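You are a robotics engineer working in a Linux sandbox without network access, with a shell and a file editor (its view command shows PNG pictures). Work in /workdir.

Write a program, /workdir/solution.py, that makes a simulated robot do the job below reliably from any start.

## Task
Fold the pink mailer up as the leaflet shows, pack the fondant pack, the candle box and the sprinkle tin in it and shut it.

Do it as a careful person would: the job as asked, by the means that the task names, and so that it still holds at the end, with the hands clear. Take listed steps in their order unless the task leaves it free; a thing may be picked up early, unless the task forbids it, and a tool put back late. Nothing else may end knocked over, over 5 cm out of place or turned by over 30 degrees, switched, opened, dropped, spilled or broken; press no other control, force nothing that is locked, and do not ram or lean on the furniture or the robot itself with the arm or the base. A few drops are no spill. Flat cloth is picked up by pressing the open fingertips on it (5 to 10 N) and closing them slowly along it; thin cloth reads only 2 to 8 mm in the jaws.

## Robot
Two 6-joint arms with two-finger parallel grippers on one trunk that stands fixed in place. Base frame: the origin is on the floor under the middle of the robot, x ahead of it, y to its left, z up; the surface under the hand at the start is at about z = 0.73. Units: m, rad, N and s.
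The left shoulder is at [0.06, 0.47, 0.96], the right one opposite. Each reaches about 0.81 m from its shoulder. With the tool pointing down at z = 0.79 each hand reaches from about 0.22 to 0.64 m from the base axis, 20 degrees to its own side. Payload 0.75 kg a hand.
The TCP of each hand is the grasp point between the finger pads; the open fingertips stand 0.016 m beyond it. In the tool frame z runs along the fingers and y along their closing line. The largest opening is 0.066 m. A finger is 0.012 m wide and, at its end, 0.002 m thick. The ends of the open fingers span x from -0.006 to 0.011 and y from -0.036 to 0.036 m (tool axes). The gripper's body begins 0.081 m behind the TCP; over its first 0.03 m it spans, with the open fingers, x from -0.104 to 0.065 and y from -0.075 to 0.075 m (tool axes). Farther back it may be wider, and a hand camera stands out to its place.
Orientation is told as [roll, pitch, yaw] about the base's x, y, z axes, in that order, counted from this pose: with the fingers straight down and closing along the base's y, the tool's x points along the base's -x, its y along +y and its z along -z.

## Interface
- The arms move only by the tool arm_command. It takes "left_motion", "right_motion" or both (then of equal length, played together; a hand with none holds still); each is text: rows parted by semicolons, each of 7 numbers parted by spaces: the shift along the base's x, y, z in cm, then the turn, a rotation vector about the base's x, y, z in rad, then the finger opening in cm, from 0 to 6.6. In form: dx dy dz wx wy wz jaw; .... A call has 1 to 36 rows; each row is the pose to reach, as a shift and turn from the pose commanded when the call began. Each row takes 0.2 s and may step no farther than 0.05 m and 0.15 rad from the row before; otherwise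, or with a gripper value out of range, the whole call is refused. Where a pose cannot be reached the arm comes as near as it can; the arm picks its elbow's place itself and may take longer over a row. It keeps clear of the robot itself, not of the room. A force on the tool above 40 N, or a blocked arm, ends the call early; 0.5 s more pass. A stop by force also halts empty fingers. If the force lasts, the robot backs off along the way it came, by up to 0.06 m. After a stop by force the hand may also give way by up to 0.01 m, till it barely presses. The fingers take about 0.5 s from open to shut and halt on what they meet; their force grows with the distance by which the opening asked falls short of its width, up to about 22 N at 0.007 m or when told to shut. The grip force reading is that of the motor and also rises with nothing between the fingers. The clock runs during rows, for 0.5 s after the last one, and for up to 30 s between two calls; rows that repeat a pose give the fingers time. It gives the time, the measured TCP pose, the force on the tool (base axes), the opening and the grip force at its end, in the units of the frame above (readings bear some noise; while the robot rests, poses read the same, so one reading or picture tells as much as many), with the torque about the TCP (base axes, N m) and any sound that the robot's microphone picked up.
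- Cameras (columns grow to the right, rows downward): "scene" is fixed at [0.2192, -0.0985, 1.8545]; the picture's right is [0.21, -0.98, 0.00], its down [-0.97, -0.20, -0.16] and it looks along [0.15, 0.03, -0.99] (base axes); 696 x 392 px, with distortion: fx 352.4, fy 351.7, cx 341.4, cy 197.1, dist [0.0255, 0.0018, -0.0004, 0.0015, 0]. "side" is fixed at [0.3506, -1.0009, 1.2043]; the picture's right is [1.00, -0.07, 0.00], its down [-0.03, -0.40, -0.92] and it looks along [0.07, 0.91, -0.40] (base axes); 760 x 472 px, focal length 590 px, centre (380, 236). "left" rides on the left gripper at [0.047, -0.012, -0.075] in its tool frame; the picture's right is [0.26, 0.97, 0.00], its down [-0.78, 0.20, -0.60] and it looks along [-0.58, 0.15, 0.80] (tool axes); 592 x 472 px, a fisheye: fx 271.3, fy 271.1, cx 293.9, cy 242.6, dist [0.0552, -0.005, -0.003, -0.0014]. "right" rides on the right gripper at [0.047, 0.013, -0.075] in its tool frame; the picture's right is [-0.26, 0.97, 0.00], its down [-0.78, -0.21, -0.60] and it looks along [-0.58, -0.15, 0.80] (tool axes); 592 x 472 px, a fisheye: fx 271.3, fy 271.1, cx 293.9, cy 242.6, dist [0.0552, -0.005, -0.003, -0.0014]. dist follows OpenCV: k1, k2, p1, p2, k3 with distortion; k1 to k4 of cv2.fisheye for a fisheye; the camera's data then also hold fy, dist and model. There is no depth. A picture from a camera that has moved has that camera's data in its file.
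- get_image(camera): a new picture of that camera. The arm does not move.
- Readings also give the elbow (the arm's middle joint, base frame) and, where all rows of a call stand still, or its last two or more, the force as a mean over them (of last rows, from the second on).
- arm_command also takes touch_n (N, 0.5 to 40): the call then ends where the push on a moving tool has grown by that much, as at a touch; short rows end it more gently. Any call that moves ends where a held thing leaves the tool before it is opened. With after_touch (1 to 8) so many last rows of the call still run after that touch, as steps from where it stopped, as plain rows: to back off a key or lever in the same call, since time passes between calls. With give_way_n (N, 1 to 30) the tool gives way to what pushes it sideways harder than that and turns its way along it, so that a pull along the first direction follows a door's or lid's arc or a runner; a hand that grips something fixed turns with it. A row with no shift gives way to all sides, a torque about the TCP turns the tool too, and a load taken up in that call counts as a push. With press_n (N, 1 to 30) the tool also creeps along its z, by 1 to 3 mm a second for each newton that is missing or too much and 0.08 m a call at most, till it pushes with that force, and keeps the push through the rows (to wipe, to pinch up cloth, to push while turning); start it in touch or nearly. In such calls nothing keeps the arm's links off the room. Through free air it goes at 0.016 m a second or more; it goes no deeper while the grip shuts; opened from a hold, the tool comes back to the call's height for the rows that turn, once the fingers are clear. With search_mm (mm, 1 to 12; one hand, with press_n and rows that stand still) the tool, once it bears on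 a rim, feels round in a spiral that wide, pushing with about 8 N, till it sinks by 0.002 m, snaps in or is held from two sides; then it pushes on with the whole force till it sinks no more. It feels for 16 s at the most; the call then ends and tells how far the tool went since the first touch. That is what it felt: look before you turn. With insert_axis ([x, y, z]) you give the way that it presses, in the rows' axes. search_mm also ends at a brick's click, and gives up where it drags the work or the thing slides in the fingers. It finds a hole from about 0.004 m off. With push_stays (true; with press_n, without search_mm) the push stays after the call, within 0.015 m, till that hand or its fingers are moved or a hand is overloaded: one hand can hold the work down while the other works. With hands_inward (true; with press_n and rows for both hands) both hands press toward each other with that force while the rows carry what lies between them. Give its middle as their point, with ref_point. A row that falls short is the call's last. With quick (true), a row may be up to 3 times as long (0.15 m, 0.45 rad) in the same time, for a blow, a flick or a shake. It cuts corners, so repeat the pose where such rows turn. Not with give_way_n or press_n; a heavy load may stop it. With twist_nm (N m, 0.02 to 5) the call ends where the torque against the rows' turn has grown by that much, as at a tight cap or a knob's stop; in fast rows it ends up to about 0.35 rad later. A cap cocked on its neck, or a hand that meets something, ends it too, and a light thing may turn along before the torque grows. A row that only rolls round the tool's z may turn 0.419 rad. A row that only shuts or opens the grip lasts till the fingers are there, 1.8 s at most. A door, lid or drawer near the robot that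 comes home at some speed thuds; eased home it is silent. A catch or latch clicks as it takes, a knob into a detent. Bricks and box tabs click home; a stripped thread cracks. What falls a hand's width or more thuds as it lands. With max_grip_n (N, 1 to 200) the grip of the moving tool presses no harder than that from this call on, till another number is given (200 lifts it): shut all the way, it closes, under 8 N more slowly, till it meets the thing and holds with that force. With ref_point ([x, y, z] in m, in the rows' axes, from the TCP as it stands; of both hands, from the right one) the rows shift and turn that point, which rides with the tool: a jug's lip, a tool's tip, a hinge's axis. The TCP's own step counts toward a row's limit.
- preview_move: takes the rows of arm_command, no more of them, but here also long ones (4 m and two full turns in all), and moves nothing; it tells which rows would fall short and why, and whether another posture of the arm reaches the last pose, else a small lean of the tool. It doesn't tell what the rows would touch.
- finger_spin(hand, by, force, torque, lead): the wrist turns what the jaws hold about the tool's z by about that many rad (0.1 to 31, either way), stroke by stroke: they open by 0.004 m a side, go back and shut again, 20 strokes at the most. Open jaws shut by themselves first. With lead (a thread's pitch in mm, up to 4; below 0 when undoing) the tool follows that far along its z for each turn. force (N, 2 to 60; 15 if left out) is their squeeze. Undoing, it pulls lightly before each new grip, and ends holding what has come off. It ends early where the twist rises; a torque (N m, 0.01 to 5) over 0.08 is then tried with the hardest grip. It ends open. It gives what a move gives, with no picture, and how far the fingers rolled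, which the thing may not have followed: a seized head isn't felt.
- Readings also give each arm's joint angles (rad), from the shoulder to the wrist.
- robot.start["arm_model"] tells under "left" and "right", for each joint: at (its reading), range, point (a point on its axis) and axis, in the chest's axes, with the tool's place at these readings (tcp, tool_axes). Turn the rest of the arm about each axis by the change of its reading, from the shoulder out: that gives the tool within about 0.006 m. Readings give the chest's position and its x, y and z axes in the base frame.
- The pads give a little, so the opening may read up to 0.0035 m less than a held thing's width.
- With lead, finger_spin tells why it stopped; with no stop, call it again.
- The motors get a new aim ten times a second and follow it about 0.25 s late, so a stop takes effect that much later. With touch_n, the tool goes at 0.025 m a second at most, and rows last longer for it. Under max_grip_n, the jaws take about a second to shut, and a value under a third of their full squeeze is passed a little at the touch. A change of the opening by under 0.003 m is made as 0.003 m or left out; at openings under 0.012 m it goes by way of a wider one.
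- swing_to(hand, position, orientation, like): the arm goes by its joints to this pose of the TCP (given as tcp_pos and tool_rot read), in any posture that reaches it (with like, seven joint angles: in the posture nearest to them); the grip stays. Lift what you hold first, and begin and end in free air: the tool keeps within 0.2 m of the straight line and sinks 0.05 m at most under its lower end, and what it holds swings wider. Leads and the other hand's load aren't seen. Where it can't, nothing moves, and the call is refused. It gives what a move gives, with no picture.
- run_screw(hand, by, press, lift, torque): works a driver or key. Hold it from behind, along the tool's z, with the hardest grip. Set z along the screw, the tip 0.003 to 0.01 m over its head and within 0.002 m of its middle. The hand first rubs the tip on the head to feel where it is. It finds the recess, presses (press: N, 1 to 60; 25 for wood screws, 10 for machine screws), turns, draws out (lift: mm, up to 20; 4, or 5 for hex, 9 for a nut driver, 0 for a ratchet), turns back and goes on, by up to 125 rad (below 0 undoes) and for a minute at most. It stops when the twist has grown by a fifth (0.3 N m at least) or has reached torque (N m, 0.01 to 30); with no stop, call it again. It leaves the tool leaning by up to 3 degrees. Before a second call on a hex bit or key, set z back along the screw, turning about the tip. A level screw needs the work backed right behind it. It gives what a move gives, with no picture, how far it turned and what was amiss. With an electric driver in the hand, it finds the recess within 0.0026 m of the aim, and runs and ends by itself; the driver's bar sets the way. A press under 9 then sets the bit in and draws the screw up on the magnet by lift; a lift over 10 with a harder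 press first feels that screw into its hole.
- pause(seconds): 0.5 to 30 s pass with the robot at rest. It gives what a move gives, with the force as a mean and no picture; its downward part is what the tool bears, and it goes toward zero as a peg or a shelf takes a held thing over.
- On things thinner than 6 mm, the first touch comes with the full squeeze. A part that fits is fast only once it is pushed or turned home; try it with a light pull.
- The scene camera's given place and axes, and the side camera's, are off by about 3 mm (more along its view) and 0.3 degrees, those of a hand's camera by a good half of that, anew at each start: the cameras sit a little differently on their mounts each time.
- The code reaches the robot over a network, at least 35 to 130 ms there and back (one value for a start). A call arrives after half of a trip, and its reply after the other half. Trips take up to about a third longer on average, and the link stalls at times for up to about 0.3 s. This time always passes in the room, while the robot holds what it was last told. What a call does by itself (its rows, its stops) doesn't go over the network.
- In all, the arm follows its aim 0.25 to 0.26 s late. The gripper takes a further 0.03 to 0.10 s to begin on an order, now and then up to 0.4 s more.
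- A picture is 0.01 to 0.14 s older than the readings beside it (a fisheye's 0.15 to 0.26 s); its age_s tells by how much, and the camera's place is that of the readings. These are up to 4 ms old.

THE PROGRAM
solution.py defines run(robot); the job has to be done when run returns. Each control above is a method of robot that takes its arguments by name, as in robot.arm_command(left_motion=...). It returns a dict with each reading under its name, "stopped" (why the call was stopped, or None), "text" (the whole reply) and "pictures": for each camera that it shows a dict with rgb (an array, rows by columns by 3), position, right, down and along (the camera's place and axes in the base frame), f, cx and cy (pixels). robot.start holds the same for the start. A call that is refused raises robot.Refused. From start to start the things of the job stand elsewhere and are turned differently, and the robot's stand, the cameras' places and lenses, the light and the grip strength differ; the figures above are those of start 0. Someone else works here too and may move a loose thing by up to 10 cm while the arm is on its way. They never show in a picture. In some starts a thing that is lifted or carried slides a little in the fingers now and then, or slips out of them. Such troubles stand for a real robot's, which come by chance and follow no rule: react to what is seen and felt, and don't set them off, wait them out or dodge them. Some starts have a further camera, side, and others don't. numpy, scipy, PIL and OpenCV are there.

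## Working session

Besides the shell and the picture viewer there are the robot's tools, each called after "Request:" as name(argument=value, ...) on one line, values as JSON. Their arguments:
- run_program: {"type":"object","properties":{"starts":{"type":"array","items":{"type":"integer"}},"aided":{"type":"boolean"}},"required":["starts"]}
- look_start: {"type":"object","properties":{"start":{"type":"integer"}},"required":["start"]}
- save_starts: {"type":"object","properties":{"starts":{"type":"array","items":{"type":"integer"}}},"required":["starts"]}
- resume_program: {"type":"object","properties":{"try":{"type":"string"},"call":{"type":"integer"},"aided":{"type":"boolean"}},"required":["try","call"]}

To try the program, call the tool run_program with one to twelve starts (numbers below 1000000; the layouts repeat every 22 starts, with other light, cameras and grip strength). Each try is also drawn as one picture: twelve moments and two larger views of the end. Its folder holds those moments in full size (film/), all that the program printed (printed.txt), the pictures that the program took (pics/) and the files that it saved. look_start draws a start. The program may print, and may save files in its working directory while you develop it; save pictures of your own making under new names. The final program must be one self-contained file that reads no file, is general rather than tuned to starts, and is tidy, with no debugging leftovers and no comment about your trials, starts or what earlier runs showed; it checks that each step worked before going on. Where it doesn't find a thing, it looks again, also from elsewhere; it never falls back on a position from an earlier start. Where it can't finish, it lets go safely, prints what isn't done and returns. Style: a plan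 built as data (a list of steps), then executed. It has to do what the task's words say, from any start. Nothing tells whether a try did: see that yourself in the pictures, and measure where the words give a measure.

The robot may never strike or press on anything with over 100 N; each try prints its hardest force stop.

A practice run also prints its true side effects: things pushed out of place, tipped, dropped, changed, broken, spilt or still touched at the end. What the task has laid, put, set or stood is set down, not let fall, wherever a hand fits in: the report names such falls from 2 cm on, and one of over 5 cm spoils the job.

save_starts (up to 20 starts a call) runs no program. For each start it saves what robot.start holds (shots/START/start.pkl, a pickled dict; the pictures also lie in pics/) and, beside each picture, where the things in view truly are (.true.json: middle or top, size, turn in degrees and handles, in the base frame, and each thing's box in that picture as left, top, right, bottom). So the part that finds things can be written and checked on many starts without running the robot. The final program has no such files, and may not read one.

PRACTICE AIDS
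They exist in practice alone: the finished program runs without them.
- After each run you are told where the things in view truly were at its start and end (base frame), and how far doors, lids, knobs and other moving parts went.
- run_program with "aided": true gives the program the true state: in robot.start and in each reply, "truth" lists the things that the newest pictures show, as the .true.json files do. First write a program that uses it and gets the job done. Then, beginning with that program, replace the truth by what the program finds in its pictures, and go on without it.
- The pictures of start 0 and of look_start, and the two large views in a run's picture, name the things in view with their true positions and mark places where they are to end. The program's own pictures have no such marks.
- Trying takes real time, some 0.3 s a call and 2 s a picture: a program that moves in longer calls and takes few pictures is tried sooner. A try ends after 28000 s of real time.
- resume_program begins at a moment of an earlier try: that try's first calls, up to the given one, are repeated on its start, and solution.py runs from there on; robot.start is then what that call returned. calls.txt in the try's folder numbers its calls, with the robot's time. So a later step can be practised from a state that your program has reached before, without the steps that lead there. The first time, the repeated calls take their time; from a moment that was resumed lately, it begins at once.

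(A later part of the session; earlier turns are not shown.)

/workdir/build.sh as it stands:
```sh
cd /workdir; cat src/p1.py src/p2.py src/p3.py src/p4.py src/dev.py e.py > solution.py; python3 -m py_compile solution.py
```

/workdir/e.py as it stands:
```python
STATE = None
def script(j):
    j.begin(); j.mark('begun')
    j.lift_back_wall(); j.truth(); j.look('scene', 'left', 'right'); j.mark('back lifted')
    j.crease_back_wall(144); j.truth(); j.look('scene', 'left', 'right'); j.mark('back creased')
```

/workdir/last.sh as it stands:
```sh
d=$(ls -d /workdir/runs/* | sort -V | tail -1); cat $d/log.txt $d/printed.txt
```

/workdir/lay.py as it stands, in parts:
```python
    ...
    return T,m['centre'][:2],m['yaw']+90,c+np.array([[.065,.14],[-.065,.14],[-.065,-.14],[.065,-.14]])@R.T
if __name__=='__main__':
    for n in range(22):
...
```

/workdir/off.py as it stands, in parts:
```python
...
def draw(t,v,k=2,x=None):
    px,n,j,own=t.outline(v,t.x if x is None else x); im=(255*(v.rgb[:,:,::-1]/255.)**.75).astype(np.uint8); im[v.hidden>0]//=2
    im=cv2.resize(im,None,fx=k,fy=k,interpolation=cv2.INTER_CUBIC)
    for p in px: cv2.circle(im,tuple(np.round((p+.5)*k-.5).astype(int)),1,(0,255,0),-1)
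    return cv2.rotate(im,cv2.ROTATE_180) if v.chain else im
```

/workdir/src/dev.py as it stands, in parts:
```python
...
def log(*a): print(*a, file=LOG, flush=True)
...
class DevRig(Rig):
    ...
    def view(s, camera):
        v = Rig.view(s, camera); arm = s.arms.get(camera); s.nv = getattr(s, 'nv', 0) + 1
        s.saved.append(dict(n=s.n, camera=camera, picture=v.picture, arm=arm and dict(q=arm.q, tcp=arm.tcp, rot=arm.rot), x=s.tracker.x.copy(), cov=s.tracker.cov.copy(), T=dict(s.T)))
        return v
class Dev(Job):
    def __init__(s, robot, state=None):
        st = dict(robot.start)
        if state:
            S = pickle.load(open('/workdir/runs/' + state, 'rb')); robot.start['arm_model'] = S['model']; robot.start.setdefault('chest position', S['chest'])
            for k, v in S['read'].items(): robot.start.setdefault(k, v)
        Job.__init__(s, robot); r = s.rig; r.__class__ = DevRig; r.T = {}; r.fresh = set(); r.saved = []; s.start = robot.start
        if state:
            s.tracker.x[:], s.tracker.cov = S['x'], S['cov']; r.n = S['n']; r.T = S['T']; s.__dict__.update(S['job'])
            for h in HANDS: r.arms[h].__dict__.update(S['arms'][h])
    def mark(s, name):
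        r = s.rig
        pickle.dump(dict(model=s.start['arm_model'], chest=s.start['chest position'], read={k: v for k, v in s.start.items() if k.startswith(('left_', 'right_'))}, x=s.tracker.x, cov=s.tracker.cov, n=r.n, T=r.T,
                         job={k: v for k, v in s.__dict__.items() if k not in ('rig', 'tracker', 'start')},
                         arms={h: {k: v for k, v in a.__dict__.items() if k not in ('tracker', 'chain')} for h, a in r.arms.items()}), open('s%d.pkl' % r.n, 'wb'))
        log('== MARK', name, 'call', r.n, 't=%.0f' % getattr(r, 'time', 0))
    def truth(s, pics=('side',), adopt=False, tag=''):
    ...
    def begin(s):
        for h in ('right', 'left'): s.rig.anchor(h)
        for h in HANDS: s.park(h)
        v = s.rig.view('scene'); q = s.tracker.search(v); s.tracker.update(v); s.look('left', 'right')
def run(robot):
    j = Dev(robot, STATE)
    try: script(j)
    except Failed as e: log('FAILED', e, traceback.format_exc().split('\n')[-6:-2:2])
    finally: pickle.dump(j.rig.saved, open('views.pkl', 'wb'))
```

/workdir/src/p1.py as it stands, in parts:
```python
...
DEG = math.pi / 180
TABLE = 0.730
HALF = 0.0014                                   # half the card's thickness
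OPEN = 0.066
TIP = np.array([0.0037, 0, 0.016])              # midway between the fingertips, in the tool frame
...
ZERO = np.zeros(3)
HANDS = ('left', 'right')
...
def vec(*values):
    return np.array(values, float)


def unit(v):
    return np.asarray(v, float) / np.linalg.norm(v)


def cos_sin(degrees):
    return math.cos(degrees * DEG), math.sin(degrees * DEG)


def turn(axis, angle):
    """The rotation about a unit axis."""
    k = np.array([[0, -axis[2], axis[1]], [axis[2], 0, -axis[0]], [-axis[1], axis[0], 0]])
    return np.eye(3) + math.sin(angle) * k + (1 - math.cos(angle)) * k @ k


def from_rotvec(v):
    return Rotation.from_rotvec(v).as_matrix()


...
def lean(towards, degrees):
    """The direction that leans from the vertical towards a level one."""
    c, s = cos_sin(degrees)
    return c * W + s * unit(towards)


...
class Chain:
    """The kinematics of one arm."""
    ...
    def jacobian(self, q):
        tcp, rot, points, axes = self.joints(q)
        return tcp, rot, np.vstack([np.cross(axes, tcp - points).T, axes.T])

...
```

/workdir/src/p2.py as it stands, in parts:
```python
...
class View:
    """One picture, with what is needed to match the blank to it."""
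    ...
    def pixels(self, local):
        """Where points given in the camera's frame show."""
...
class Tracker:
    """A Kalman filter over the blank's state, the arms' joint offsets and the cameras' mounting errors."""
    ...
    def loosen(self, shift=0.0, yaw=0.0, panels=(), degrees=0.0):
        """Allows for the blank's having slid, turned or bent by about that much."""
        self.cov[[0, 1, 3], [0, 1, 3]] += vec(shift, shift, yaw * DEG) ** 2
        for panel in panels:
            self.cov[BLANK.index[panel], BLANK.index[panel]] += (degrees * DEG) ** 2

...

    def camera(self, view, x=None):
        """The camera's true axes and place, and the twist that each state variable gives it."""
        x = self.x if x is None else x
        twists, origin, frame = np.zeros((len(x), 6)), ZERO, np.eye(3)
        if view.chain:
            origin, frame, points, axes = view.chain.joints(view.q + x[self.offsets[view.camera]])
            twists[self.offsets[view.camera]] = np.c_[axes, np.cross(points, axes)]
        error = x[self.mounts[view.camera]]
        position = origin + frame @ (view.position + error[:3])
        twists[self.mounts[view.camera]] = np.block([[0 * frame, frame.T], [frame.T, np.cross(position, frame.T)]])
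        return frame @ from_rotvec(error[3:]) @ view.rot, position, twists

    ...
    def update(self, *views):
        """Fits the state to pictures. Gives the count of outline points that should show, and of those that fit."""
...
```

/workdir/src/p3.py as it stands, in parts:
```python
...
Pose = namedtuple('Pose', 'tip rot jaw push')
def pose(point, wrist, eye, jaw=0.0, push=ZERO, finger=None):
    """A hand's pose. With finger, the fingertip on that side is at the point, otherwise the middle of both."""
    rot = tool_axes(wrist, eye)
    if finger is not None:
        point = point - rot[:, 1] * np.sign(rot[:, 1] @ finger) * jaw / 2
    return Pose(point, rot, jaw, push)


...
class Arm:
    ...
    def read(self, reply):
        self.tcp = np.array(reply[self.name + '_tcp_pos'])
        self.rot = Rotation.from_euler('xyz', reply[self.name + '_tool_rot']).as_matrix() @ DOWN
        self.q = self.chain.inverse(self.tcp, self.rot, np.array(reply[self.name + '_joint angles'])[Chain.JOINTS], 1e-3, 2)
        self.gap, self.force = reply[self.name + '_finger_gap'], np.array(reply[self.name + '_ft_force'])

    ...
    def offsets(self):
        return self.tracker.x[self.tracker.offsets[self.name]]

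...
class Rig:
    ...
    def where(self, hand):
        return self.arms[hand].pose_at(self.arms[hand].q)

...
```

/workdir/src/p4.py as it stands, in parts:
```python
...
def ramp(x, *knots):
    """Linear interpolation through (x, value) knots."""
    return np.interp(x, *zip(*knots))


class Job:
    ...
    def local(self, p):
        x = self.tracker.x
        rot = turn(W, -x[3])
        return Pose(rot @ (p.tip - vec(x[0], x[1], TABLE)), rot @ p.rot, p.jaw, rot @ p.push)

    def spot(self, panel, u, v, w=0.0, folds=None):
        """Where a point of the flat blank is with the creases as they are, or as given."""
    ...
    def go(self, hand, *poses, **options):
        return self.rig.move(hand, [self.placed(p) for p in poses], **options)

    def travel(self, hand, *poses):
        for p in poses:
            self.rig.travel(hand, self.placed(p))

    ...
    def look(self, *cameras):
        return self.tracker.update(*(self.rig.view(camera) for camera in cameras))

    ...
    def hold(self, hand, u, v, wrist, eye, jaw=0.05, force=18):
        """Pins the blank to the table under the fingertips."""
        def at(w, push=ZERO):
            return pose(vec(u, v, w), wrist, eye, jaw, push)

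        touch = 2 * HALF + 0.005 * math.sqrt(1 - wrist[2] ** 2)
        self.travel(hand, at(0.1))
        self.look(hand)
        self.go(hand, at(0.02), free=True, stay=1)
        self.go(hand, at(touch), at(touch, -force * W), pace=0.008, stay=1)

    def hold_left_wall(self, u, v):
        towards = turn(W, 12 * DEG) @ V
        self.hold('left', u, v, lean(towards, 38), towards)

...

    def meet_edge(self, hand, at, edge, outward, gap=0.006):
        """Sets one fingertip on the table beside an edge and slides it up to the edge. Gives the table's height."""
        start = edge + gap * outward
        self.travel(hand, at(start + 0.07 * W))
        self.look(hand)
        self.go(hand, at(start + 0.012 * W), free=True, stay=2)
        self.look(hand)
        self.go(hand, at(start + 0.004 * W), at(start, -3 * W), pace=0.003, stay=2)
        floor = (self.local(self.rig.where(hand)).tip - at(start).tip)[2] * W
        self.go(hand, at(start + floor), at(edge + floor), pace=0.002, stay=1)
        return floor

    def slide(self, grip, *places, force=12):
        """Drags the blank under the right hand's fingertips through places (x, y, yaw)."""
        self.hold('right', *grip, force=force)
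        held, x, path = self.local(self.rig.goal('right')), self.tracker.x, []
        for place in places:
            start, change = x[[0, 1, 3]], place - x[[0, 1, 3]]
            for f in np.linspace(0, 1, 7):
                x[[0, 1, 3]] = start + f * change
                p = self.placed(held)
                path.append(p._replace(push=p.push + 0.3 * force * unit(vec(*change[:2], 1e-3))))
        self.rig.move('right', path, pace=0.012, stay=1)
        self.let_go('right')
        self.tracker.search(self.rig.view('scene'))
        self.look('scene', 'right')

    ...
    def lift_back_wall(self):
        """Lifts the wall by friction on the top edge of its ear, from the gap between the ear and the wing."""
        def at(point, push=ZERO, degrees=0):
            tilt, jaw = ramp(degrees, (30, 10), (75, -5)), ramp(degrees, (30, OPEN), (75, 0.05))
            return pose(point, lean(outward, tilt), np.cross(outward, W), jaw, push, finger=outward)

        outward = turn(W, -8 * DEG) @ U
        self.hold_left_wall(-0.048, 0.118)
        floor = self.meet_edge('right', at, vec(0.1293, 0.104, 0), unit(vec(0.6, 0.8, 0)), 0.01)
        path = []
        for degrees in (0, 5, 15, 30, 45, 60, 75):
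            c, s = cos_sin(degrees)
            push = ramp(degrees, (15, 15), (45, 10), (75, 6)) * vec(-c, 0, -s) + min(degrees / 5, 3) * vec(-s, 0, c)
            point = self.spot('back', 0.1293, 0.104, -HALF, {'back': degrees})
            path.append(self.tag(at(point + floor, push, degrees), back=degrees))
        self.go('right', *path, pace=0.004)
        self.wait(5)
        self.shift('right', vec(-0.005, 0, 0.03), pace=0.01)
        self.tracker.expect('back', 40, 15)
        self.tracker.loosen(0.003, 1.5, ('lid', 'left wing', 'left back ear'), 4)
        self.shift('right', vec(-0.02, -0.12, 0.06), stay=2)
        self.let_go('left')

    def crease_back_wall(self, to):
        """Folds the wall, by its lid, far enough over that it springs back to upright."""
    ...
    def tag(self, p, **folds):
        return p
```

```bash
cd /workdir && python3 - <<'E'
s=open('src/dev.py').read()
s=s.replace("arms={h: {k: v for k, v in a.__dict__.items() if k not in ('tracker', 'chain')}","arms={h: {k: tuple(v) if k == 'order' else v for k, v in a.__dict__.items() if k not in ('tracker', 'chain')}")
s=s.replace("for h in HANDS: r.arms[h].__dict__.update(S['arms'][h])","for h in HANDS: r.arms[h].__dict__.update(S['arms'][h]); r.arms[h].order = Pose(*r.arms[h].order)")
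s=s.replace("    finally: pickle","    except Exception: log(traceback.format_exc()[-900:])\n    finally: pickle")
open('src/dev.py','w').write(s)
E
sh build.sh
```

```text
(no output)
```

Request:
run_program(starts=[3], aided=true)

```text
start 3: the program ran to its end; ended at 83 s after 42 calls; force stops 0; side effects: none; picture: runs/026_start3/film.png
truly, at the start (base frame, m): pink mailer middle [0.361, -0.303, 0.731], turned -83.0 degrees; fondant pack middle [0.397, 0.067, 0.746], turned -99.0 degrees; pink mailer inside top [0.364, -0.303, 0.733], turned -83.0 degrees; candle box middle [0.486, 0.06, 0.746], turned -90.0 degrees; sprinkle tin middle [0.307, 0.074, 0.746], turned -94.0 degrees; pink mailer right outer wall middle [0.377, -0.432, 0.731], turned to -0.0 degrees (shut 90.0, open 0.0); pink mailer front wall middle [0.266, -0.316, 0.731], turned to 0.0 degrees (shut 90.0, open 0.0); pink mailer right front ear middle [0.282, -0.431, 0.731], turned to -0.0 degrees (shut 90.0, open 0.0); pink mailer back wall middle [0.455, -0.291, 0.731], turned to -0.0 degrees (shut 90.0, open 0.0); pink mailer right back ear middle [0.469, -0.407, 0.731], turned to 0.0 degrees (shut 90.0, open 0.0); pink mailer right wall top middle [0.382, -0.472, 0.731], turned to 0.0 degrees (shut 90.0, open 0.0); pink mailer right inner wall middle [0.387, -0.511, 0.731], turned to 0.0 degrees (shut 90.0, open 0.0); pink mailer left outer wall middle [0.344, -0.174, 0.731], turned to -0.0 degrees (shut 90.0, open 0.0); pink mailer left front ear middle [0.252, -0.2, 0.731], turned to -0.0 degrees (shut 90.0, open 0.0); pink mailer left back ear middle [0.439, -0.176, 0.731], turned to 0.0 degrees (shut 90.0, open 0.0); pink mailer right lid wing middle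 [0.562, -0.388, 0.731], turned to 0.0 degrees (shut 90.0, open 0.0)
truly, at the end (base frame, m): pink mailer middle [0.356, -0.307, 0.738], turned -83.0 degrees; fondant pack middle [0.397, 0.067, 0.746], turned -99.0 degrees; pink mailer inside top [0.361, -0.307, 0.739], turned -83.0 degrees; candle box middle [0.486, 0.06, 0.746], turned -90.0 degrees; sprinkle tin middle [0.307, 0.074, 0.746], turned -94.0 degrees; pink mailer left inner wall middle [0.331, -0.099, 0.738], turned to 0.1 degrees (shut 90.0, open 0.0); pink mailer left wall top middle [0.336, -0.138, 0.738], turned to -0.1 degrees (shut 90.0, open 0.0); pink mailer left outer wall middle [0.341, -0.178, 0.738], turned to 0.0 degrees (shut 90.0, open 0.0); pink mailer left front ear middle [0.249, -0.203, 0.749], turned to -0.0 degrees (shut 90.0, open 0.0); pink mailer left back ear middle [0.435, -0.18, 0.733], turned to 0.2 degrees (shut 90.0, open 0.0); goods board middle [0.397, 0.067, 0.734], turned -94.0 degrees; pink mailer left lid wing middle [0.531, -0.176, 0.733], turned to 0.0 degrees (shut 90.0, open 0.0); pink mailer front wall middle [0.263, -0.318, 0.749], turned to 0.0 degrees (shut 90.0, open 0.0); pink mailer back wall middle [0.451, -0.295, 0.732], turned to 7.9 degrees (shut 90.0, open 0.0); pink mailer right wall top middle [0.377, -0.476, 0.738], turned to -0.0 degrees (shut 90.0, open 0.0); pink mailer right inner wall middle [0.382, -0.515, 0.738], turned to -0.0 degrees (shut 90.0, open 0.0)
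truly, parts that move: pink mailer right outer wall turns from 90 (shut) to 0 (open) degrees: -0 at the start, -0 to -0 on the way, 0 at the end; pink mailer front wall turns from 90 (shut) to 0 (open) degrees: 0 at the start, 0 to 0 on the way, 0 at the end; pink mailer right front ear turns from 90 (shut) to 0 (open) degrees: -0 at the start, -0 to -0 on the way, 0 at the end; pink mailer back wall turns from 90 (shut) to 0 (open) degrees: -0 at the start, -0 to 7.9 on the way, 7.9 at the end; pink mailer right back ear turns from 90 (shut) to 0 (open) degrees: 0 at the start, 0 to 0 on the way, -0 at the end; pink mailer right wall top turns from 90 (shut) to 0 (open) degrees: 0 at the start, 0 to 0 on the way, -0 at the end; pink mailer right inner wall turns from 90 (shut) to 0 (open) degrees: 0 at the start, 0 to 0 on the way, -0 at the end; pink mailer left outer wall turns from 90 (shut) to 0 (open) degrees: -0 at the start, -0 to -0 on the way, 0 at the end
```

```bash
cd /workdir && sh last.sh
```

```text
== MARK begun call 7 t=0
    l [-48. 116.   7.] err [ 0.2 -1.9  0.7] F [ 1. -1. 28.] gap 50
   look right 112/156 [ 5.1  5.8 -0.3] 
   look right 82/103 [ 5.3  6.9 -0.3] 
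    r [106. 116.   9.] err [ 3.  -0.1  3.1] F [-9. -5. 10.] gap 66
    r [100. 110.   9.] err [2.7 1.7 0.5] F [14.  8. -5.] gap 66
    r [ 53. 106.  64.] err [-0.7 -1.3 -6.2] F [17.  8. -5.] gap 50
    r [ 51. 107. 101.] err [ 2.3 -0.6  0.7] F [ 0. -1. -6.] gap 50
   TRUE (0.357 -0.307 7) tilt 6 back=8 lid=-2
   look scene+left+right 315/859 [ 6.8  7.7 -0. ] back 34/8
== MARK back lifted call 26 t=0
   look left 75/277 [6.7 7.4 0. ] back 34/8
    l [ -0. 204.   4.] err [-0.4 -1.  -1.8] F [-1.  6. 26.] gap 50
   TRUE (0.356 -0.307 7) tilt 7 back=8
   look scene+left+right 371/973 [8.2 6.5 0.3] back 85/8
== MARK back creased call 42 t=0
```

View /workdir/runs/026_start3/film.png

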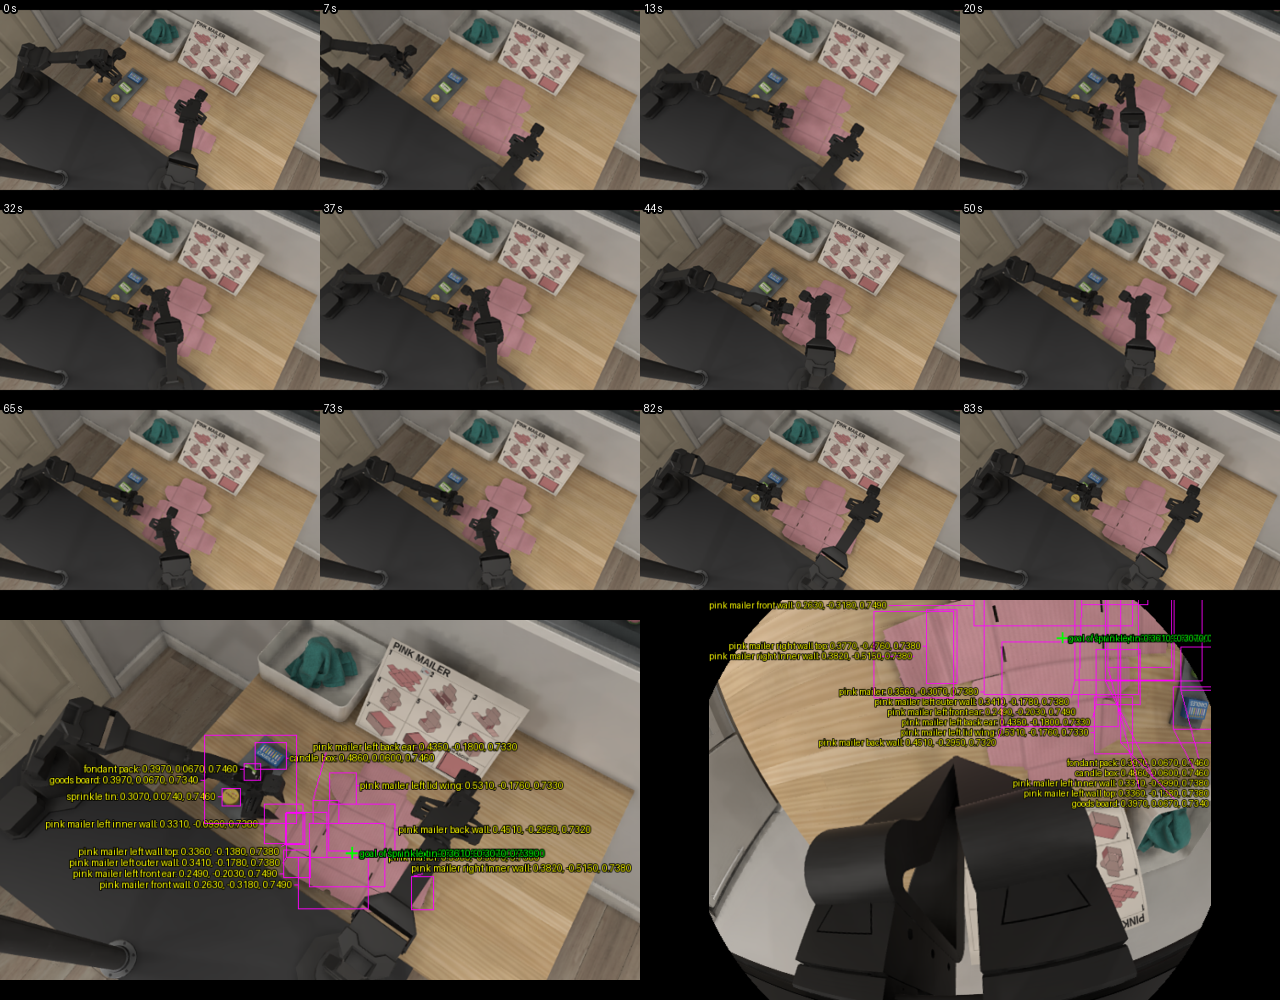

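```bash
cd /workdir && cat runs/026_start3/calls.txt | cut -c1-100 | head -30; cat off.py; ls runs/026_start3/pics | head -40 | tr '\n' ' '
```

```text
1 0.8 s swing_to
2 1.6 s swing_to
3 4.6 s arm_command
4 6.8 s arm_command
5 6.8 s get_image
6 7.3 s get_image
7 7.3 s get_image
8 11.6 s arm_command
9 11.6 s get_image
10 13.2 s arm_command
11 15.5 s arm_command
12 19.5 s arm_command
13 19.6 s get_image
14 21.0 s arm_command
15 21.1 s get_image
16 23.1 s arm_command
17 25.3 s arm_command
18 31.5 s arm_command
19 37.0 s pause
20 39.0 s arm_command
21 41.0 s arm_command
22 43.5 s arm_command
23 43.5 s get_image
24 43.6 s get_image
25 43.6 s get_image
26 43.7 s get_image
27 45.8 s arm_command
28 45.9 s get_image
29 47.4 s arm_command
30 49.8 s arm_command
"""offline helpers"""
import pickle,json,glob,time,sys,types
exec(open('/workdir/src/p1.py').read()); exec(open('/workdir/src/p2.py').read())
np.set_printoptions(precision=1,suppress=True,linewidth=200)
def armof(o,h,model):
    a=types.SimpleNamespace(chain=Chain(model[h],vec(0,0,.96)),tcp=np.array(o[h+'_tcp_pos']),rot=Rotation.from_euler('xyz',o[h+'_tool_rot']).as_matrix()@DOWN)
    a.q=a.chain.inverse(a.tcp,a.rot,np.array(o[h+'_joint angles'])[Chain.JOINTS],1e-3,2); return a
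def draw(t,v,k=2,x=None):
    px,n,j,own=t.outline(v,t.x if x is None else x); im=(255*(v.rgb[:,:,::-1]/255.)**.75).astype(np.uint8); im[v.hidden>0]//=2
    im=cv2.resize(im,None,fx=k,fy=k,interpolation=cv2.INTER_CUBIC)
    for p in px: cv2.circle(im,tuple(np.round((p+.5)*k-.5).astype(int)),1,(0,255,0),-1)
    return cv2.rotate(im,cv2.ROTATE_180) if v.chain else im
000_left.json 000_left.png 000_right.json 000_right.png 000_scene.json 000_scene.png 000_side.json 000_side.png 006_scene.json 006_scene.png 007_left.json 007_left.png 008_right.json 008_right.png 010_left.json 010_left.png 016_right.json 016_right.png 018_right.json 018_right.png 030_side.json 030_side.png 031_scene.json 031_scene.png 032_left.json 032_left.png 033_right.json 033_right.png 035_left.json 035_left.png 051_side.json 051_side.png 052_scene.json 052_scene.png 053_left.json 053_left.png 054_right.json 054_right.png 
```

```bash
cd /workdir && cat > ov.py <<'E'
"""overlay of the estimate on the views of the last run: ov.py i j k .. (index into views.pkl; no args lists)  env R, K scale, C crop"""
from off import *
import os
d=os.environ.get('R') or sorted(glob.glob('/workdir/runs/*'),key=lambda x:int(os.path.basename(x).split('_')[0]))[-1]
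S=pickle.load(open(d+'/views.pkl','rb')); model=pickle.load(open(sorted(glob.glob(d+'/s*.pkl') or glob.glob('/workdir/runs/026*/s*.pkl'))[0],'rb'))['model']
def getview(s):
    a=s['arm'] and types.SimpleNamespace(chain=Chain(model[s['camera']],vec(0,0,.96)),**s['arm'])
    return View(s['camera'],s['picture'],a)
if __name__=='__main__':
    if len(sys.argv)<2: print(' '.join('%d:%s@%d'%(i,s['camera'],s['n']) for i,s in enumerate(S))); sys.exit()
    k=float(os.environ.get('K',1)); ims=[]
    for i in map(int,sys.argv[1:]):
        s=S[i]; t=Tracker(); t.x,t.cov=s['x'].copy(),s['cov'].copy(); v=getview(s)
        if not os.environ.get('PRE'): t.update(v)
        im=draw(t,v,k)
        if v.chain:
            im=cv2.rotate(im,cv2.ROTATE_180); e=t.x[t.mounts[v.camera]]; g=s['arm'].get('gap',.066)
            for y in (-g/2,g/2):
                for x in (-.001,.0085):
                    p=v.pixels((vec(x,y,.016)-v.position-e[:3])@from_rotvec(e[3:])@v.rot); cv2.circle(im,tuple(np.round((p+.5)*k-.5).astype(int)),1,(0,255,255),-1)
            im=cv2.rotate(im,cv2.ROTATE_180)
        if os.environ.get('C'): c=[int(int(a)*k) for a in os.environ['C'].split(',')]; im=im[c[1]:c[3],c[0]:c[2]]
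        cv2.putText(im,'%d %s'%(i,v.camera),(3,14),0,.5,(0,255,255),1); ims.append(im)
    H=max(i.shape[0] for i in ims); Wd=max(i.shape[1] for i in ims); ims=[cv2.copyMakeBorder(i,0,H-i.shape[0],0,Wd-i.shape[1],0) for i in ims]; c=max(1,min(len(ims),1400//Wd))
    while len(ims)%c: ims.append(0*ims[0])
    cv2.imwrite('v/a.png',np.vstack([np.hstack(ims[k:k+c]) for k in range(0,len(ims),c)]))
E
sed -i 's/dict(q=arm.q, tcp=arm.tcp, rot=arm.rot)/dict(q=arm.q, tcp=arm.tcp, rot=arm.rot, gap=arm.gap)/' src/dev.py; python3 ov.py; python3 ov.py 4 5
```

```text
0:scene@5 1:left@6 2:right@7 3:left@9 4:right@13 5:right@15 6:scene@24 7:left@25 8:right@26 9:left@28 10:scene@40 11:left@41 12:right@42
```

View /workdir/v/a.png

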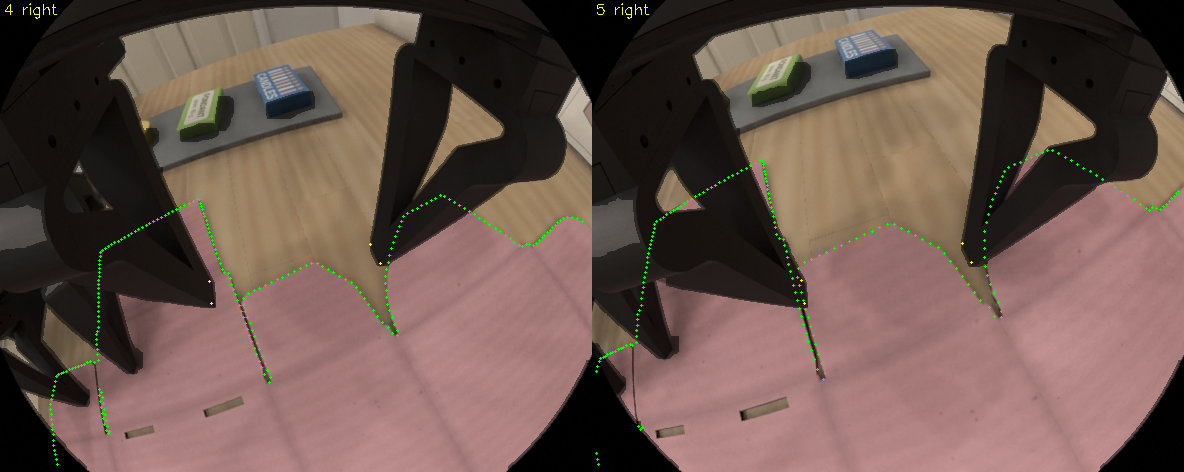

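```bash
cd /workdir && cat > e.py <<'E'
STATE = None
def script(j):
    self = j
    j.begin(); j.mark('begun')
    def at(point, push=ZERO, degrees=0):
        tilt, jaw = ramp(degrees, (30, 10), (75, -5)), ramp(degrees, (30, OPEN), (75, 0.05))
        return pose(point, lean(outward, tilt), np.cross(outward, W), jaw, push, finger=outward)
    outward = turn(W, -8 * DEG) @ U
    self.hold_left_wall(-0.048, 0.118)
    edge = vec(0.1293, 0.104, 0); start = vec(.139, .125, 0); hand = 'right'
    log('zero', at(ZERO).tip * 1000)
    self.travel(hand, at(start + 0.07 * W)); self.look(hand)
    self.go(hand, at(start + 0.012 * W), free=True, stay=2); self.look(hand); j.mark('above')
    self.go(hand, at(start + 0.004 * W), at(start, -3 * W), pace=0.003, stay=2); j.rig.view('right')
    self.go(hand, at(start, -6 * W), stay=2)
    self.go(hand, at(start, -2 * W), stay=2)
    floor = (self.local(self.rig.where(hand)).tip - at(start).tip)[2] * W
    self.go(hand, at(start + floor), at(edge + floor + .003 * U), pace=0.002, stay=2);  j.rig.view('right')
    self.go(hand, at(edge + floor, -6 * U), pace=0.002, stay=2);  j.rig.view('right')
    for degrees in (0, 5, 10, 15, 30, 45, 60):
        c, s = cos_sin(degrees)
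        push = ramp(degrees, (15, 15), (45, 10), (75, 6)) * vec(-c, 0, -s) + min(degrees / 5, 3) * vec(-s, 0, c)
        point = self.spot('back', 0.1293, 0.104, -HALF, {'back': degrees})
        self.go('right', at(point + floor, push, degrees), pace=.004, stay=2); j.rig.view('right'); j.truth(tag=str(degrees))
E
sh build.sh
```

```text
(no output)
```

Request:
run_program(starts=[3], aided=true)

```text
start 3: the program ran to its end; ended at 43 s after 44 calls; force stops 0; side effects: kit box left front ear is still touched; kit box left back ear is still touched; kit box left side is still touched; picture: runs/027_start3/film.png
truly, at the start (base frame, m): pink mailer middle [0.361, -0.303, 0.731], turned -83.0 degrees; fondant pack middle [0.397, 0.067, 0.746], turned -99.0 degrees; pink mailer inside top [0.364, -0.303, 0.733], turned -83.0 degrees; candle box middle [0.486, 0.06, 0.746], turned -90.0 degrees; sprinkle tin middle [0.307, 0.074, 0.746], turned -94.0 degrees; pink mailer right outer wall middle [0.377, -0.432, 0.731], turned to -0.0 degrees (shut 90.0, open 0.0); pink mailer front wall middle [0.266, -0.316, 0.731], turned to 0.0 degrees (shut 90.0, open 0.0); pink mailer right front ear middle [0.282, -0.431, 0.731], turned to -0.0 degrees (shut 90.0, open 0.0); pink mailer back wall middle [0.455, -0.291, 0.731], turned to -0.0 degrees (shut 90.0, open 0.0); pink mailer right back ear middle [0.469, -0.407, 0.731], turned to 0.0 degrees (shut 90.0, open 0.0); pink mailer right wall top middle [0.382, -0.472, 0.731], turned to 0.0 degrees (shut 90.0, open 0.0); pink mailer right inner wall middle [0.387, -0.511, 0.731], turned to 0.0 degrees (shut 90.0, open 0.0); pink mailer left outer wall middle [0.344, -0.174, 0.731],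 turned to -0.0 degrees (shut 90.0, open 0.0); pink mailer left front ear middle [0.252, -0.2, 0.731], turned to -0.0 degrees (shut 90.0, open 0.0); pink mailer left back ear middle [0.439, -0.176, 0.731], turned to 0.0 degrees (shut 90.0, open 0.0); pink mailer right lid wing middle [0.562, -0.388, 0.731], turned to 0.0 degrees (shut 90.0, open 0.0)
truly, at the end (base frame, m): pink mailer middle [0.357, -0.308, 0.732], turned -83.0 degrees; fondant pack middle [0.397, 0.067, 0.746], turned -99.0 degrees; pink mailer inside top [0.361, -0.307, 0.733], turned -83.0 degrees; candle box middle [0.486, 0.06, 0.746], turned -90.0 degrees; sprinkle tin middle [0.307, 0.074, 0.746], turned -94.0 degrees; pink mailer left back ear middle [0.419, -0.183, 0.762], turned to 7.5 degrees (shut 90.0, open 0.0); pink mailer left outer wall middle [0.341, -0.179, 0.731], turned to 0.0 degrees (shut 90.0, open 0.0); pink mailer left front ear middle [0.249, -0.204, 0.731], turned to -0.0 degrees (shut 90.0, open 0.0); pink mailer left wall top middle [0.336, -0.139, 0.731], turned to 0.1 degrees (shut 90.0, open 0.0); pink mailer left lid wing middle [0.478, -0.182, 0.837], turned to -0.0 degrees (shut 90.0, open 0.0); pink mailer left inner wall middle [0.331, -0.1, 0.732], turned to -0.0 degrees (shut 90.0, open 0.0); pink mailer back wall middle [0.437, -0.298, 0.761], turned to 53.9 degrees (shut 90.0, open 0.0); pink mailer lid middle [0.492, -0.291, 0.837], turned to -0.1 degrees (shut 90.0, open 0.0); pink mailer front wall middle [0.262, -0.319, 0.732], turned to 0.0 degrees (shut 90.0, open 0.0); pink mailer tuck flap middle [0.545, -0.284, 0.91], turned to -0.0 degrees (shut 90.0, open 0.0); pink mailer right lid wing middle [0.505, -0.399, 0.837], turned to 0.0 degrees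 (shut 90.0, open 0.0)
truly, parts that move: pink mailer right outer wall turns from 90 (shut) to 0 (open) degrees: -0 at the start, -0 to -0 on the way, -0 at the end; pink mailer front wall turns from 90 (shut) to 0 (open) degrees: 0 at the start, 0 to 0 on the way, 0 at the end; pink mailer right front ear turns from 90 (shut) to 0 (open) degrees: -0 at the start, -0 to -0 on the way, 0 at the end; pink mailer back wall turns from 90 (shut) to 0 (open) degrees: -0 at the start, -0 to 53.9 on the way, 53.9 at the end; pink mailer right back ear turns from 90 (shut) to 0 (open) degrees: 0 at the start, 0 to 0 on the way, 0 at the end; pink mailer right wall top turns from 90 (shut) to 0 (open) degrees: 0 at the start, 0 to 0 on the way, -0 at the end; pink mailer right inner wall turns from 90 (shut) to 0 (open) degrees: 0 at the start, 0 to 0 on the way, -0 at the end; pink mailer left outer wall turns from 90 (shut) to 0 (open) degrees: -0 at the start, -0 to -0 on the way, 0 at the end
```

```bash
cd /workdir && sh last.sh; I=3:13 python3 mont.py right 4 0.55
```

```text
== MARK begun call 7 t=0
    l [-48. 115.   7.] err [ 0.2 -2.8  1.1] F [ 0.  6. 27.] gap 50
zero [-32.2   4.5   5.7]
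   look right 112/159 [5.4 7.  0.8] 
   look right 55/89 [5.5 7.1 0.8] 
== MARK above call 15 t=0
    r [112. 131.   9.] err [4.7 1.9 2.9] F [-6. -3.  8.] gap 66
    r [112. 131.   8.] err [4.9 1.8 2.7] F [ 4.  2. 12.] gap 66
    r [112. 131.   8.] err [4.8 1.8 2.7] F [1. 1. 7.] gap 66
    r [102. 109.  10.] err [2.2 0.5 1.4] F [12.  8. -6.] gap 66
    r [ 97. 108.   9.] err [-0.2 -0.2  0.5] F [16.  6. -5.] gap 66
    r [ 97. 108.   9.] err [-0.6 -0.6  0.6] F [19.  2. -3.] gap 66
   TRUE0 (0.361 -0.306 7)  
    r [ 95. 107.  11.] err [-2.2 -1.8 -3.6] F [21.  2. -7.] gap 66
   TRUE5 (0.359 -0.306 7)  
    r [ 94. 107.  16.] err [-2.1 -1.8 -4.6] F [22.  2. -7.] gap 66
   TRUE10 (0.359 -0.307 7)  back=6 lbe=2
    r [ 93. 106.  22.] err [-2.1 -2.  -4.3] F [23.  3. -6.] gap 66
   TRUE15 (0.359 -0.307 7)  back=10 lbe=4
    r [ 86. 106.  38.] err [-2.  -3.  -5.4] F [20.  3. -4.] gap 66
   TRUE30 (0.357 -0.308 7)  back=24 lbe=7
    r [ 78. 105.  51.] err [-1.3 -3.  -4.6] F [19.  3. -2.] gap 62
   TRUE45 (0.357 -0.308 7)  back=39 lbe=7
    r [ 67. 105.  61.] err [-0.5 -2.8 -3.5] F [14.  3. -0.] gap 56
   TRUE60 (0.357 -0.308 7)  back=54 lbe=8
/workdir/runs/027_start3 (780, 1304, 3)
```

View /workdir/v/a.png

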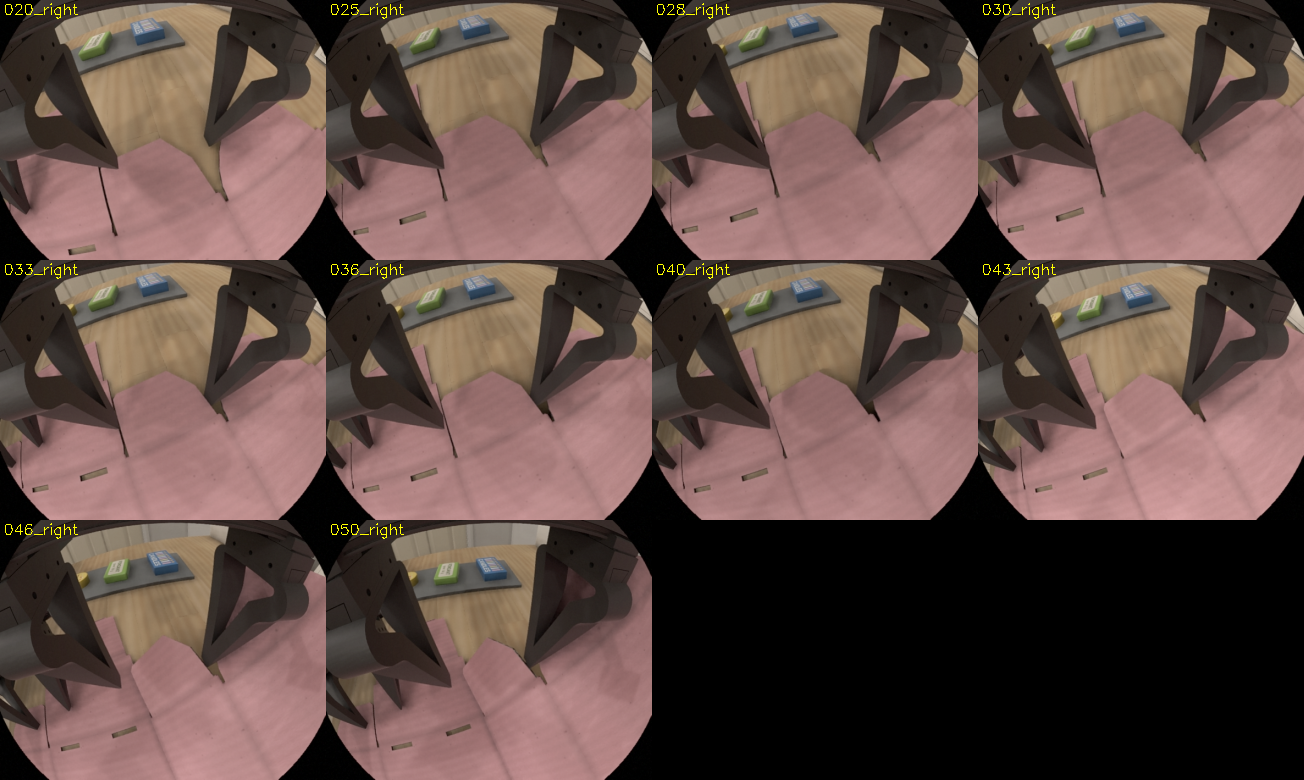

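```bash
cd /workdir
python3 - <<'E'
s=open('src/p2.py').read()
s=s.replace('''    def camera(self, view, x=None):''','''    def touch(self, arm, point, height):
        """Takes in that a point of the tool is at this height."""
        tcp, rot, jac = arm.chain.jacobian(arm.q + arm.offsets)
        row = np.zeros(len(self.x))
        row[self.offsets[arm.name]] = jac[2] + np.cross(rot @ point, W) @ jac[3:]
        gain = self.cov @ row / (row @ self.cov @ row + 0.0004 ** 2)
        self.x += gain * (height - (tcp + rot @ point)[2])
        self.cov -= np.outer(gain, row @ self.cov)

    def camera(self, view, x=None):''')
open('src/p2.py','w').write(s)
s=open('src/p4.py').read()
a=s.index('    def meet_edge'); b=s.index('    def slide')
s=s[:a]+'''    def meet_edge(self, hand, at, edge, start, push):
        """Sets one fingertip on the table at start and slides it up to an edge."""
        self.travel(hand, at(start + 0.07 * W))
        self.look(hand)
        self.go(hand, at(start + 0.012 * W), free=True, stay=2)
        self.look(hand)
        self.go(hand, at(start + 0.004 * W), at(start, -4 * W), pace=0.003, stay=2)
        self.tracker.touch(self.rig.arms[hand], TIP - at(ZERO).tip @ at(ZERO).rot, TABLE)
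        self.go(hand, at(start, -W), at(edge + 0.002 * unit(start - edge), -W), at(edge, 0.4 * push - W), pace=0.002, stay=2)
        self.go(hand, at(edge, push), stay=2)

'''+s[b:]
s=s.replace('''        self.go(hand, at(touch), at(touch, -force * W), pace=0.008, stay=1)
''','''        self.go(hand, at(touch), at(touch, -force * W), pace=0.008, stay=1)
        self.tracker.loosen(0.002, 0.7)
''')
s=s.replace('''        floor = self.meet_edge('right', at, vec(0.1293, 0.104, 0), unit(vec(0.6, 0.8, 0)), 0.01)
        path = []
        for degrees in (0, 5, 15, 30, 45, 60, 75):''','''        self.meet_edge('right', at, vec(0.1293, 0.104, 0), vec(0.136, 0.12, 0), -15 * U)
        path = []
        for degrees in (5, 10, 15, 30, 45, 60, 70):''')
s=s.replace('''            path.append(self.tag(at(point + floor, push, degrees), back=degrees))
        self.go('right', *path, pace=0.004)''','''            path.append(self.tag(at(point, push, degrees), back=degrees))
        self.go('right', *path[:3], pace=0.0015)
        self.go('right', *path[3:], pace=0.004)''')
open('src/p4.py','w').write(s)
E
cat > e.py <<'E'
STATE = None
def script(j):
    j.begin(); j.mark('begun')
    j.lift_back_wall(); j.truth(); j.look('scene', 'left', 'right'); j.mark('back lifted')
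    j.crease_back_wall(144); j.truth(); j.look('scene', 'left', 'right'); j.mark('back creased')
E
sh build.sh
```

```text
(no output)
```

Request:
run_program(starts=[3], aided=true)

```text
start 3: the program ran to its end; ended at 57 s after 33 calls; force stops 0; side effects: kit box left inner is still touched; picture: runs/028_start3/film.png
truly, at the start (base frame, m): pink mailer middle [0.361, -0.303, 0.731], turned -83.0 degrees; fondant pack middle [0.397, 0.067, 0.746], turned -99.0 degrees; pink mailer inside top [0.364, -0.303, 0.733], turned -83.0 degrees; candle box middle [0.486, 0.06, 0.746], turned -90.0 degrees; sprinkle tin middle [0.307, 0.074, 0.746], turned -94.0 degrees; pink mailer right outer wall middle [0.377, -0.432, 0.731], turned to -0.0 degrees (shut 90.0, open 0.0); pink mailer front wall middle [0.266, -0.316, 0.731], turned to 0.0 degrees (shut 90.0, open 0.0); pink mailer right front ear middle [0.282, -0.431, 0.731], turned to -0.0 degrees (shut 90.0, open 0.0); pink mailer back wall middle [0.455, -0.291, 0.731], turned to -0.0 degrees (shut 90.0, open 0.0); pink mailer right back ear middle [0.469, -0.407, 0.731], turned to 0.0 degrees (shut 90.0, open 0.0); pink mailer right wall top middle [0.382, -0.472, 0.731], turned to 0.0 degrees (shut 90.0, open 0.0); pink mailer right inner wall middle [0.387, -0.511, 0.731], turned to 0.0 degrees (shut 90.0, open 0.0); pink mailer left outer wall middle [0.344, -0.174, 0.731], turned to -0.0 degrees (shut 90.0, open 0.0); pink mailer left front ear middle [0.252, -0.2, 0.731], turned to -0.0 degrees (shut 90.0, open 0.0); pink mailer left back ear middle [0.439, -0.176, 0.731], turned to 0.0 degrees (shut 90.0, open 0.0); pink mailer right lid wing middle [0.562, -0.388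, 0.731], turned to 0.0 degrees (shut 90.0, open 0.0)
truly, at the end (base frame, m): pink mailer middle [0.353, -0.31, 0.732], turned -84.0 degrees; fondant pack middle [0.397, 0.067, 0.746], turned -99.0 degrees; pink mailer inside top [0.357, -0.309, 0.733], turned -84.0 degrees; candle box middle [0.486, 0.06, 0.746], turned -90.0 degrees; sprinkle tin middle [0.307, 0.074, 0.746], turned -94.0 degrees; pink mailer left inner wall middle [0.33, -0.102, 0.731], turned to 0.1 degrees (shut 90.0, open 0.0); pink mailer left wall top middle [0.334, -0.141, 0.731], turned to -0.1 degrees (shut 90.0, open 0.0); pink mailer left outer wall middle [0.338, -0.18, 0.731], turned to -0.0 degrees (shut 90.0, open 0.0); pink mailer right inner wall middle [0.376, -0.517, 0.732], turned to 0.0 degrees (shut 90.0, open 0.0); pink mailer right wall top middle [0.372, -0.478, 0.731], turned to 0.0 degrees (shut 90.0, open 0.0); pink mailer left back ear middle [0.433, -0.184, 0.739], turned to -0.8 degrees (shut 90.0, open 0.0); pink mailer left front ear middle [0.246, -0.205, 0.732], turned to 0.0 degrees (shut 90.0, open 0.0); pink mailer right outer wall middle [0.367, -0.439, 0.731], turned to -0.0 degrees (shut 90.0, open 0.0); pink mailer right back ear middle [0.459, -0.415, 0.74], turned to 0.0 degrees (shut 90.0, open 0.0); goods board middle [0.397, 0.067, 0.734], turned -94.0 degrees; pink mailer right lid wing middle [0.55, -0.397, 0.761], turned to 0.0 degrees (shut 90.0, open 0.0)
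truly, parts that move: pink mailer right outer wall turns from 90 (shut) to 0 (open) degrees: -0 at the start, -0 to -0 on the way, -0 at the end; pink mailer front wall turns from 90 (shut) to 0 (open) degrees: 0 at the start, 0 to 0 on the way, 0 at the end; pink mailer right front ear turns from 90 (shut) to 0 (open) degrees: -0 at the start, -0 to -0 on the way, 0 at the end; pink mailer back wall turns from 90 (shut) to 0 (open) degrees: -0 at the start, -0 to 23.2 on the way, 13.7 at the end; pink mailer right back ear turns from 90 (shut) to 0 (open) degrees: 0 at the start, 0 to 0 on the way, 0 at the end; pink mailer right wall top turns from 90 (shut) to 0 (open) degrees: 0 at the start, 0 to 0 on the way, 0 at the end; pink mailer right inner wall turns from 90 (shut) to 0 (open) degrees: 0 at the start, 0 to 0 on the way, 0 at the end; pink mailer left outer wall turns from 90 (shut) to 0 (open) degrees: -0 at the start, -0 to -0 on the way, -0 at the end
```

```bash
cd /workdir && sh last.sh
```

```text
== MARK begun call 7 t=0
    l [-49. 115.   7.] err [-0.9 -2.7  1.3] F [-3. 12. 28.] gap 50
   look right 114/166 [5.1 6.8 1. ] 
   look right 70/98 [5.5 6.9 1. ] 
    r [104. 124.  10.] err [ 0.5 -0.8  4. ] F [-12.  -7.  15.] gap 65
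    r [ 96. 114.   6.] err [-1.4  5.1  0.1] F [17.  8. -3.] gap 66
    r [ 94. 112.   6.] err [-3.4  3.3  0.5] F [14.  2. -2.] gap 66
    r [ 88. 109.  17.] err [-7.2  0.3 -6.8] F [22.  4. -7.] gap 66
    r [ 52. 108.  60.] err [-6.6  0.8 -5.4] F [ 7.  3. -3.] gap 52
    r [ 51. 109.  94.] err [-3.1  1.1 -1.7] F [-1. -0. -6.] gap 52
   TRUE (0.353 -0.308 6)  back=14 lid=-2
   look scene+left+right 728/826 [6.3 6.4 0.8] 
== MARK back lifted call 28 t=0
   look left 243/297 [6.2 6.2 0.8] 
    l [ -2. 203.   6.] err [-1.8 -2.4  0.5] F [-2. 11. 30.] gap 50
FAILED the right arm cannot reach [ 0.7 -0.2  0.8] ['    self.rig.travel(hand, self.placed(p))', '  File "solution.py", line 543, in travel']
```

```bash
cd /workdir && ls runs/028_start3/film | tr '\n' ' '; sed -n 15,24p runs/028_start3/calls.txt | tr '\n' ';'; cat > film.py <<'E'
import sys,glob,os,cv2,numpy as np
d=os.environ.get('R') or sorted(glob.glob('/workdir/runs/*'),key=lambda x:int(os.path.basename(x).split('_')[0]))[-1]
f=sorted(glob.glob(d+'/film/*.png')); ids=eval(sys.argv[1]); c=[float(a) for a in sys.argv[2:6]] or [0,0,1,1]; ims=[]
for i in ids:
    im=cv2.imread(f[i]); H,W=im.shape[:2]; im=im[int(c[1]*H):int(c[3]*H),int(c[0]*W):int(c[2]*W)]; k=float(os.environ.get('W',400))/im.shape[1]
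    im=cv2.resize((255*(im/255.)**.7).astype(np.uint8),None,fx=k,fy=k,interpolation=cv2.INTER_CUBIC); cv2.putText(im,os.path.basename(f[i]),(3,14),0,.5,(0,255,255),1); ims.append(im)
n=min(3,len(ims))
while len(ims)%n: ims.append(0*ims[0])
cv2.imwrite('v/a.png',np.vstack([np.hstack(ims[k:k+n]) for k in range(0,len(ims),n)]))
E
python3 film.py 4,5,6,7,8,9 .3 .25 .75 .95
```

```text
00_0s.png 01_7s.png 02_7s.png 03_13s.png 04_19s.png 05_27s.png 06_32s.png 07_41s.png 08_47s.png 09_48s.png 10_54s.png 11_57s.png 15 21.0 s get_image;16 23.2 s arm_command;17 26.6 s arm_command;18 28.3 s arm_command;19 31.9 s arm_command;20 35.6 s arm_command;21 41.2 s pause;22 43.2 s arm_command;23 45.1 s arm_command;24 47.5 s arm_command;
```

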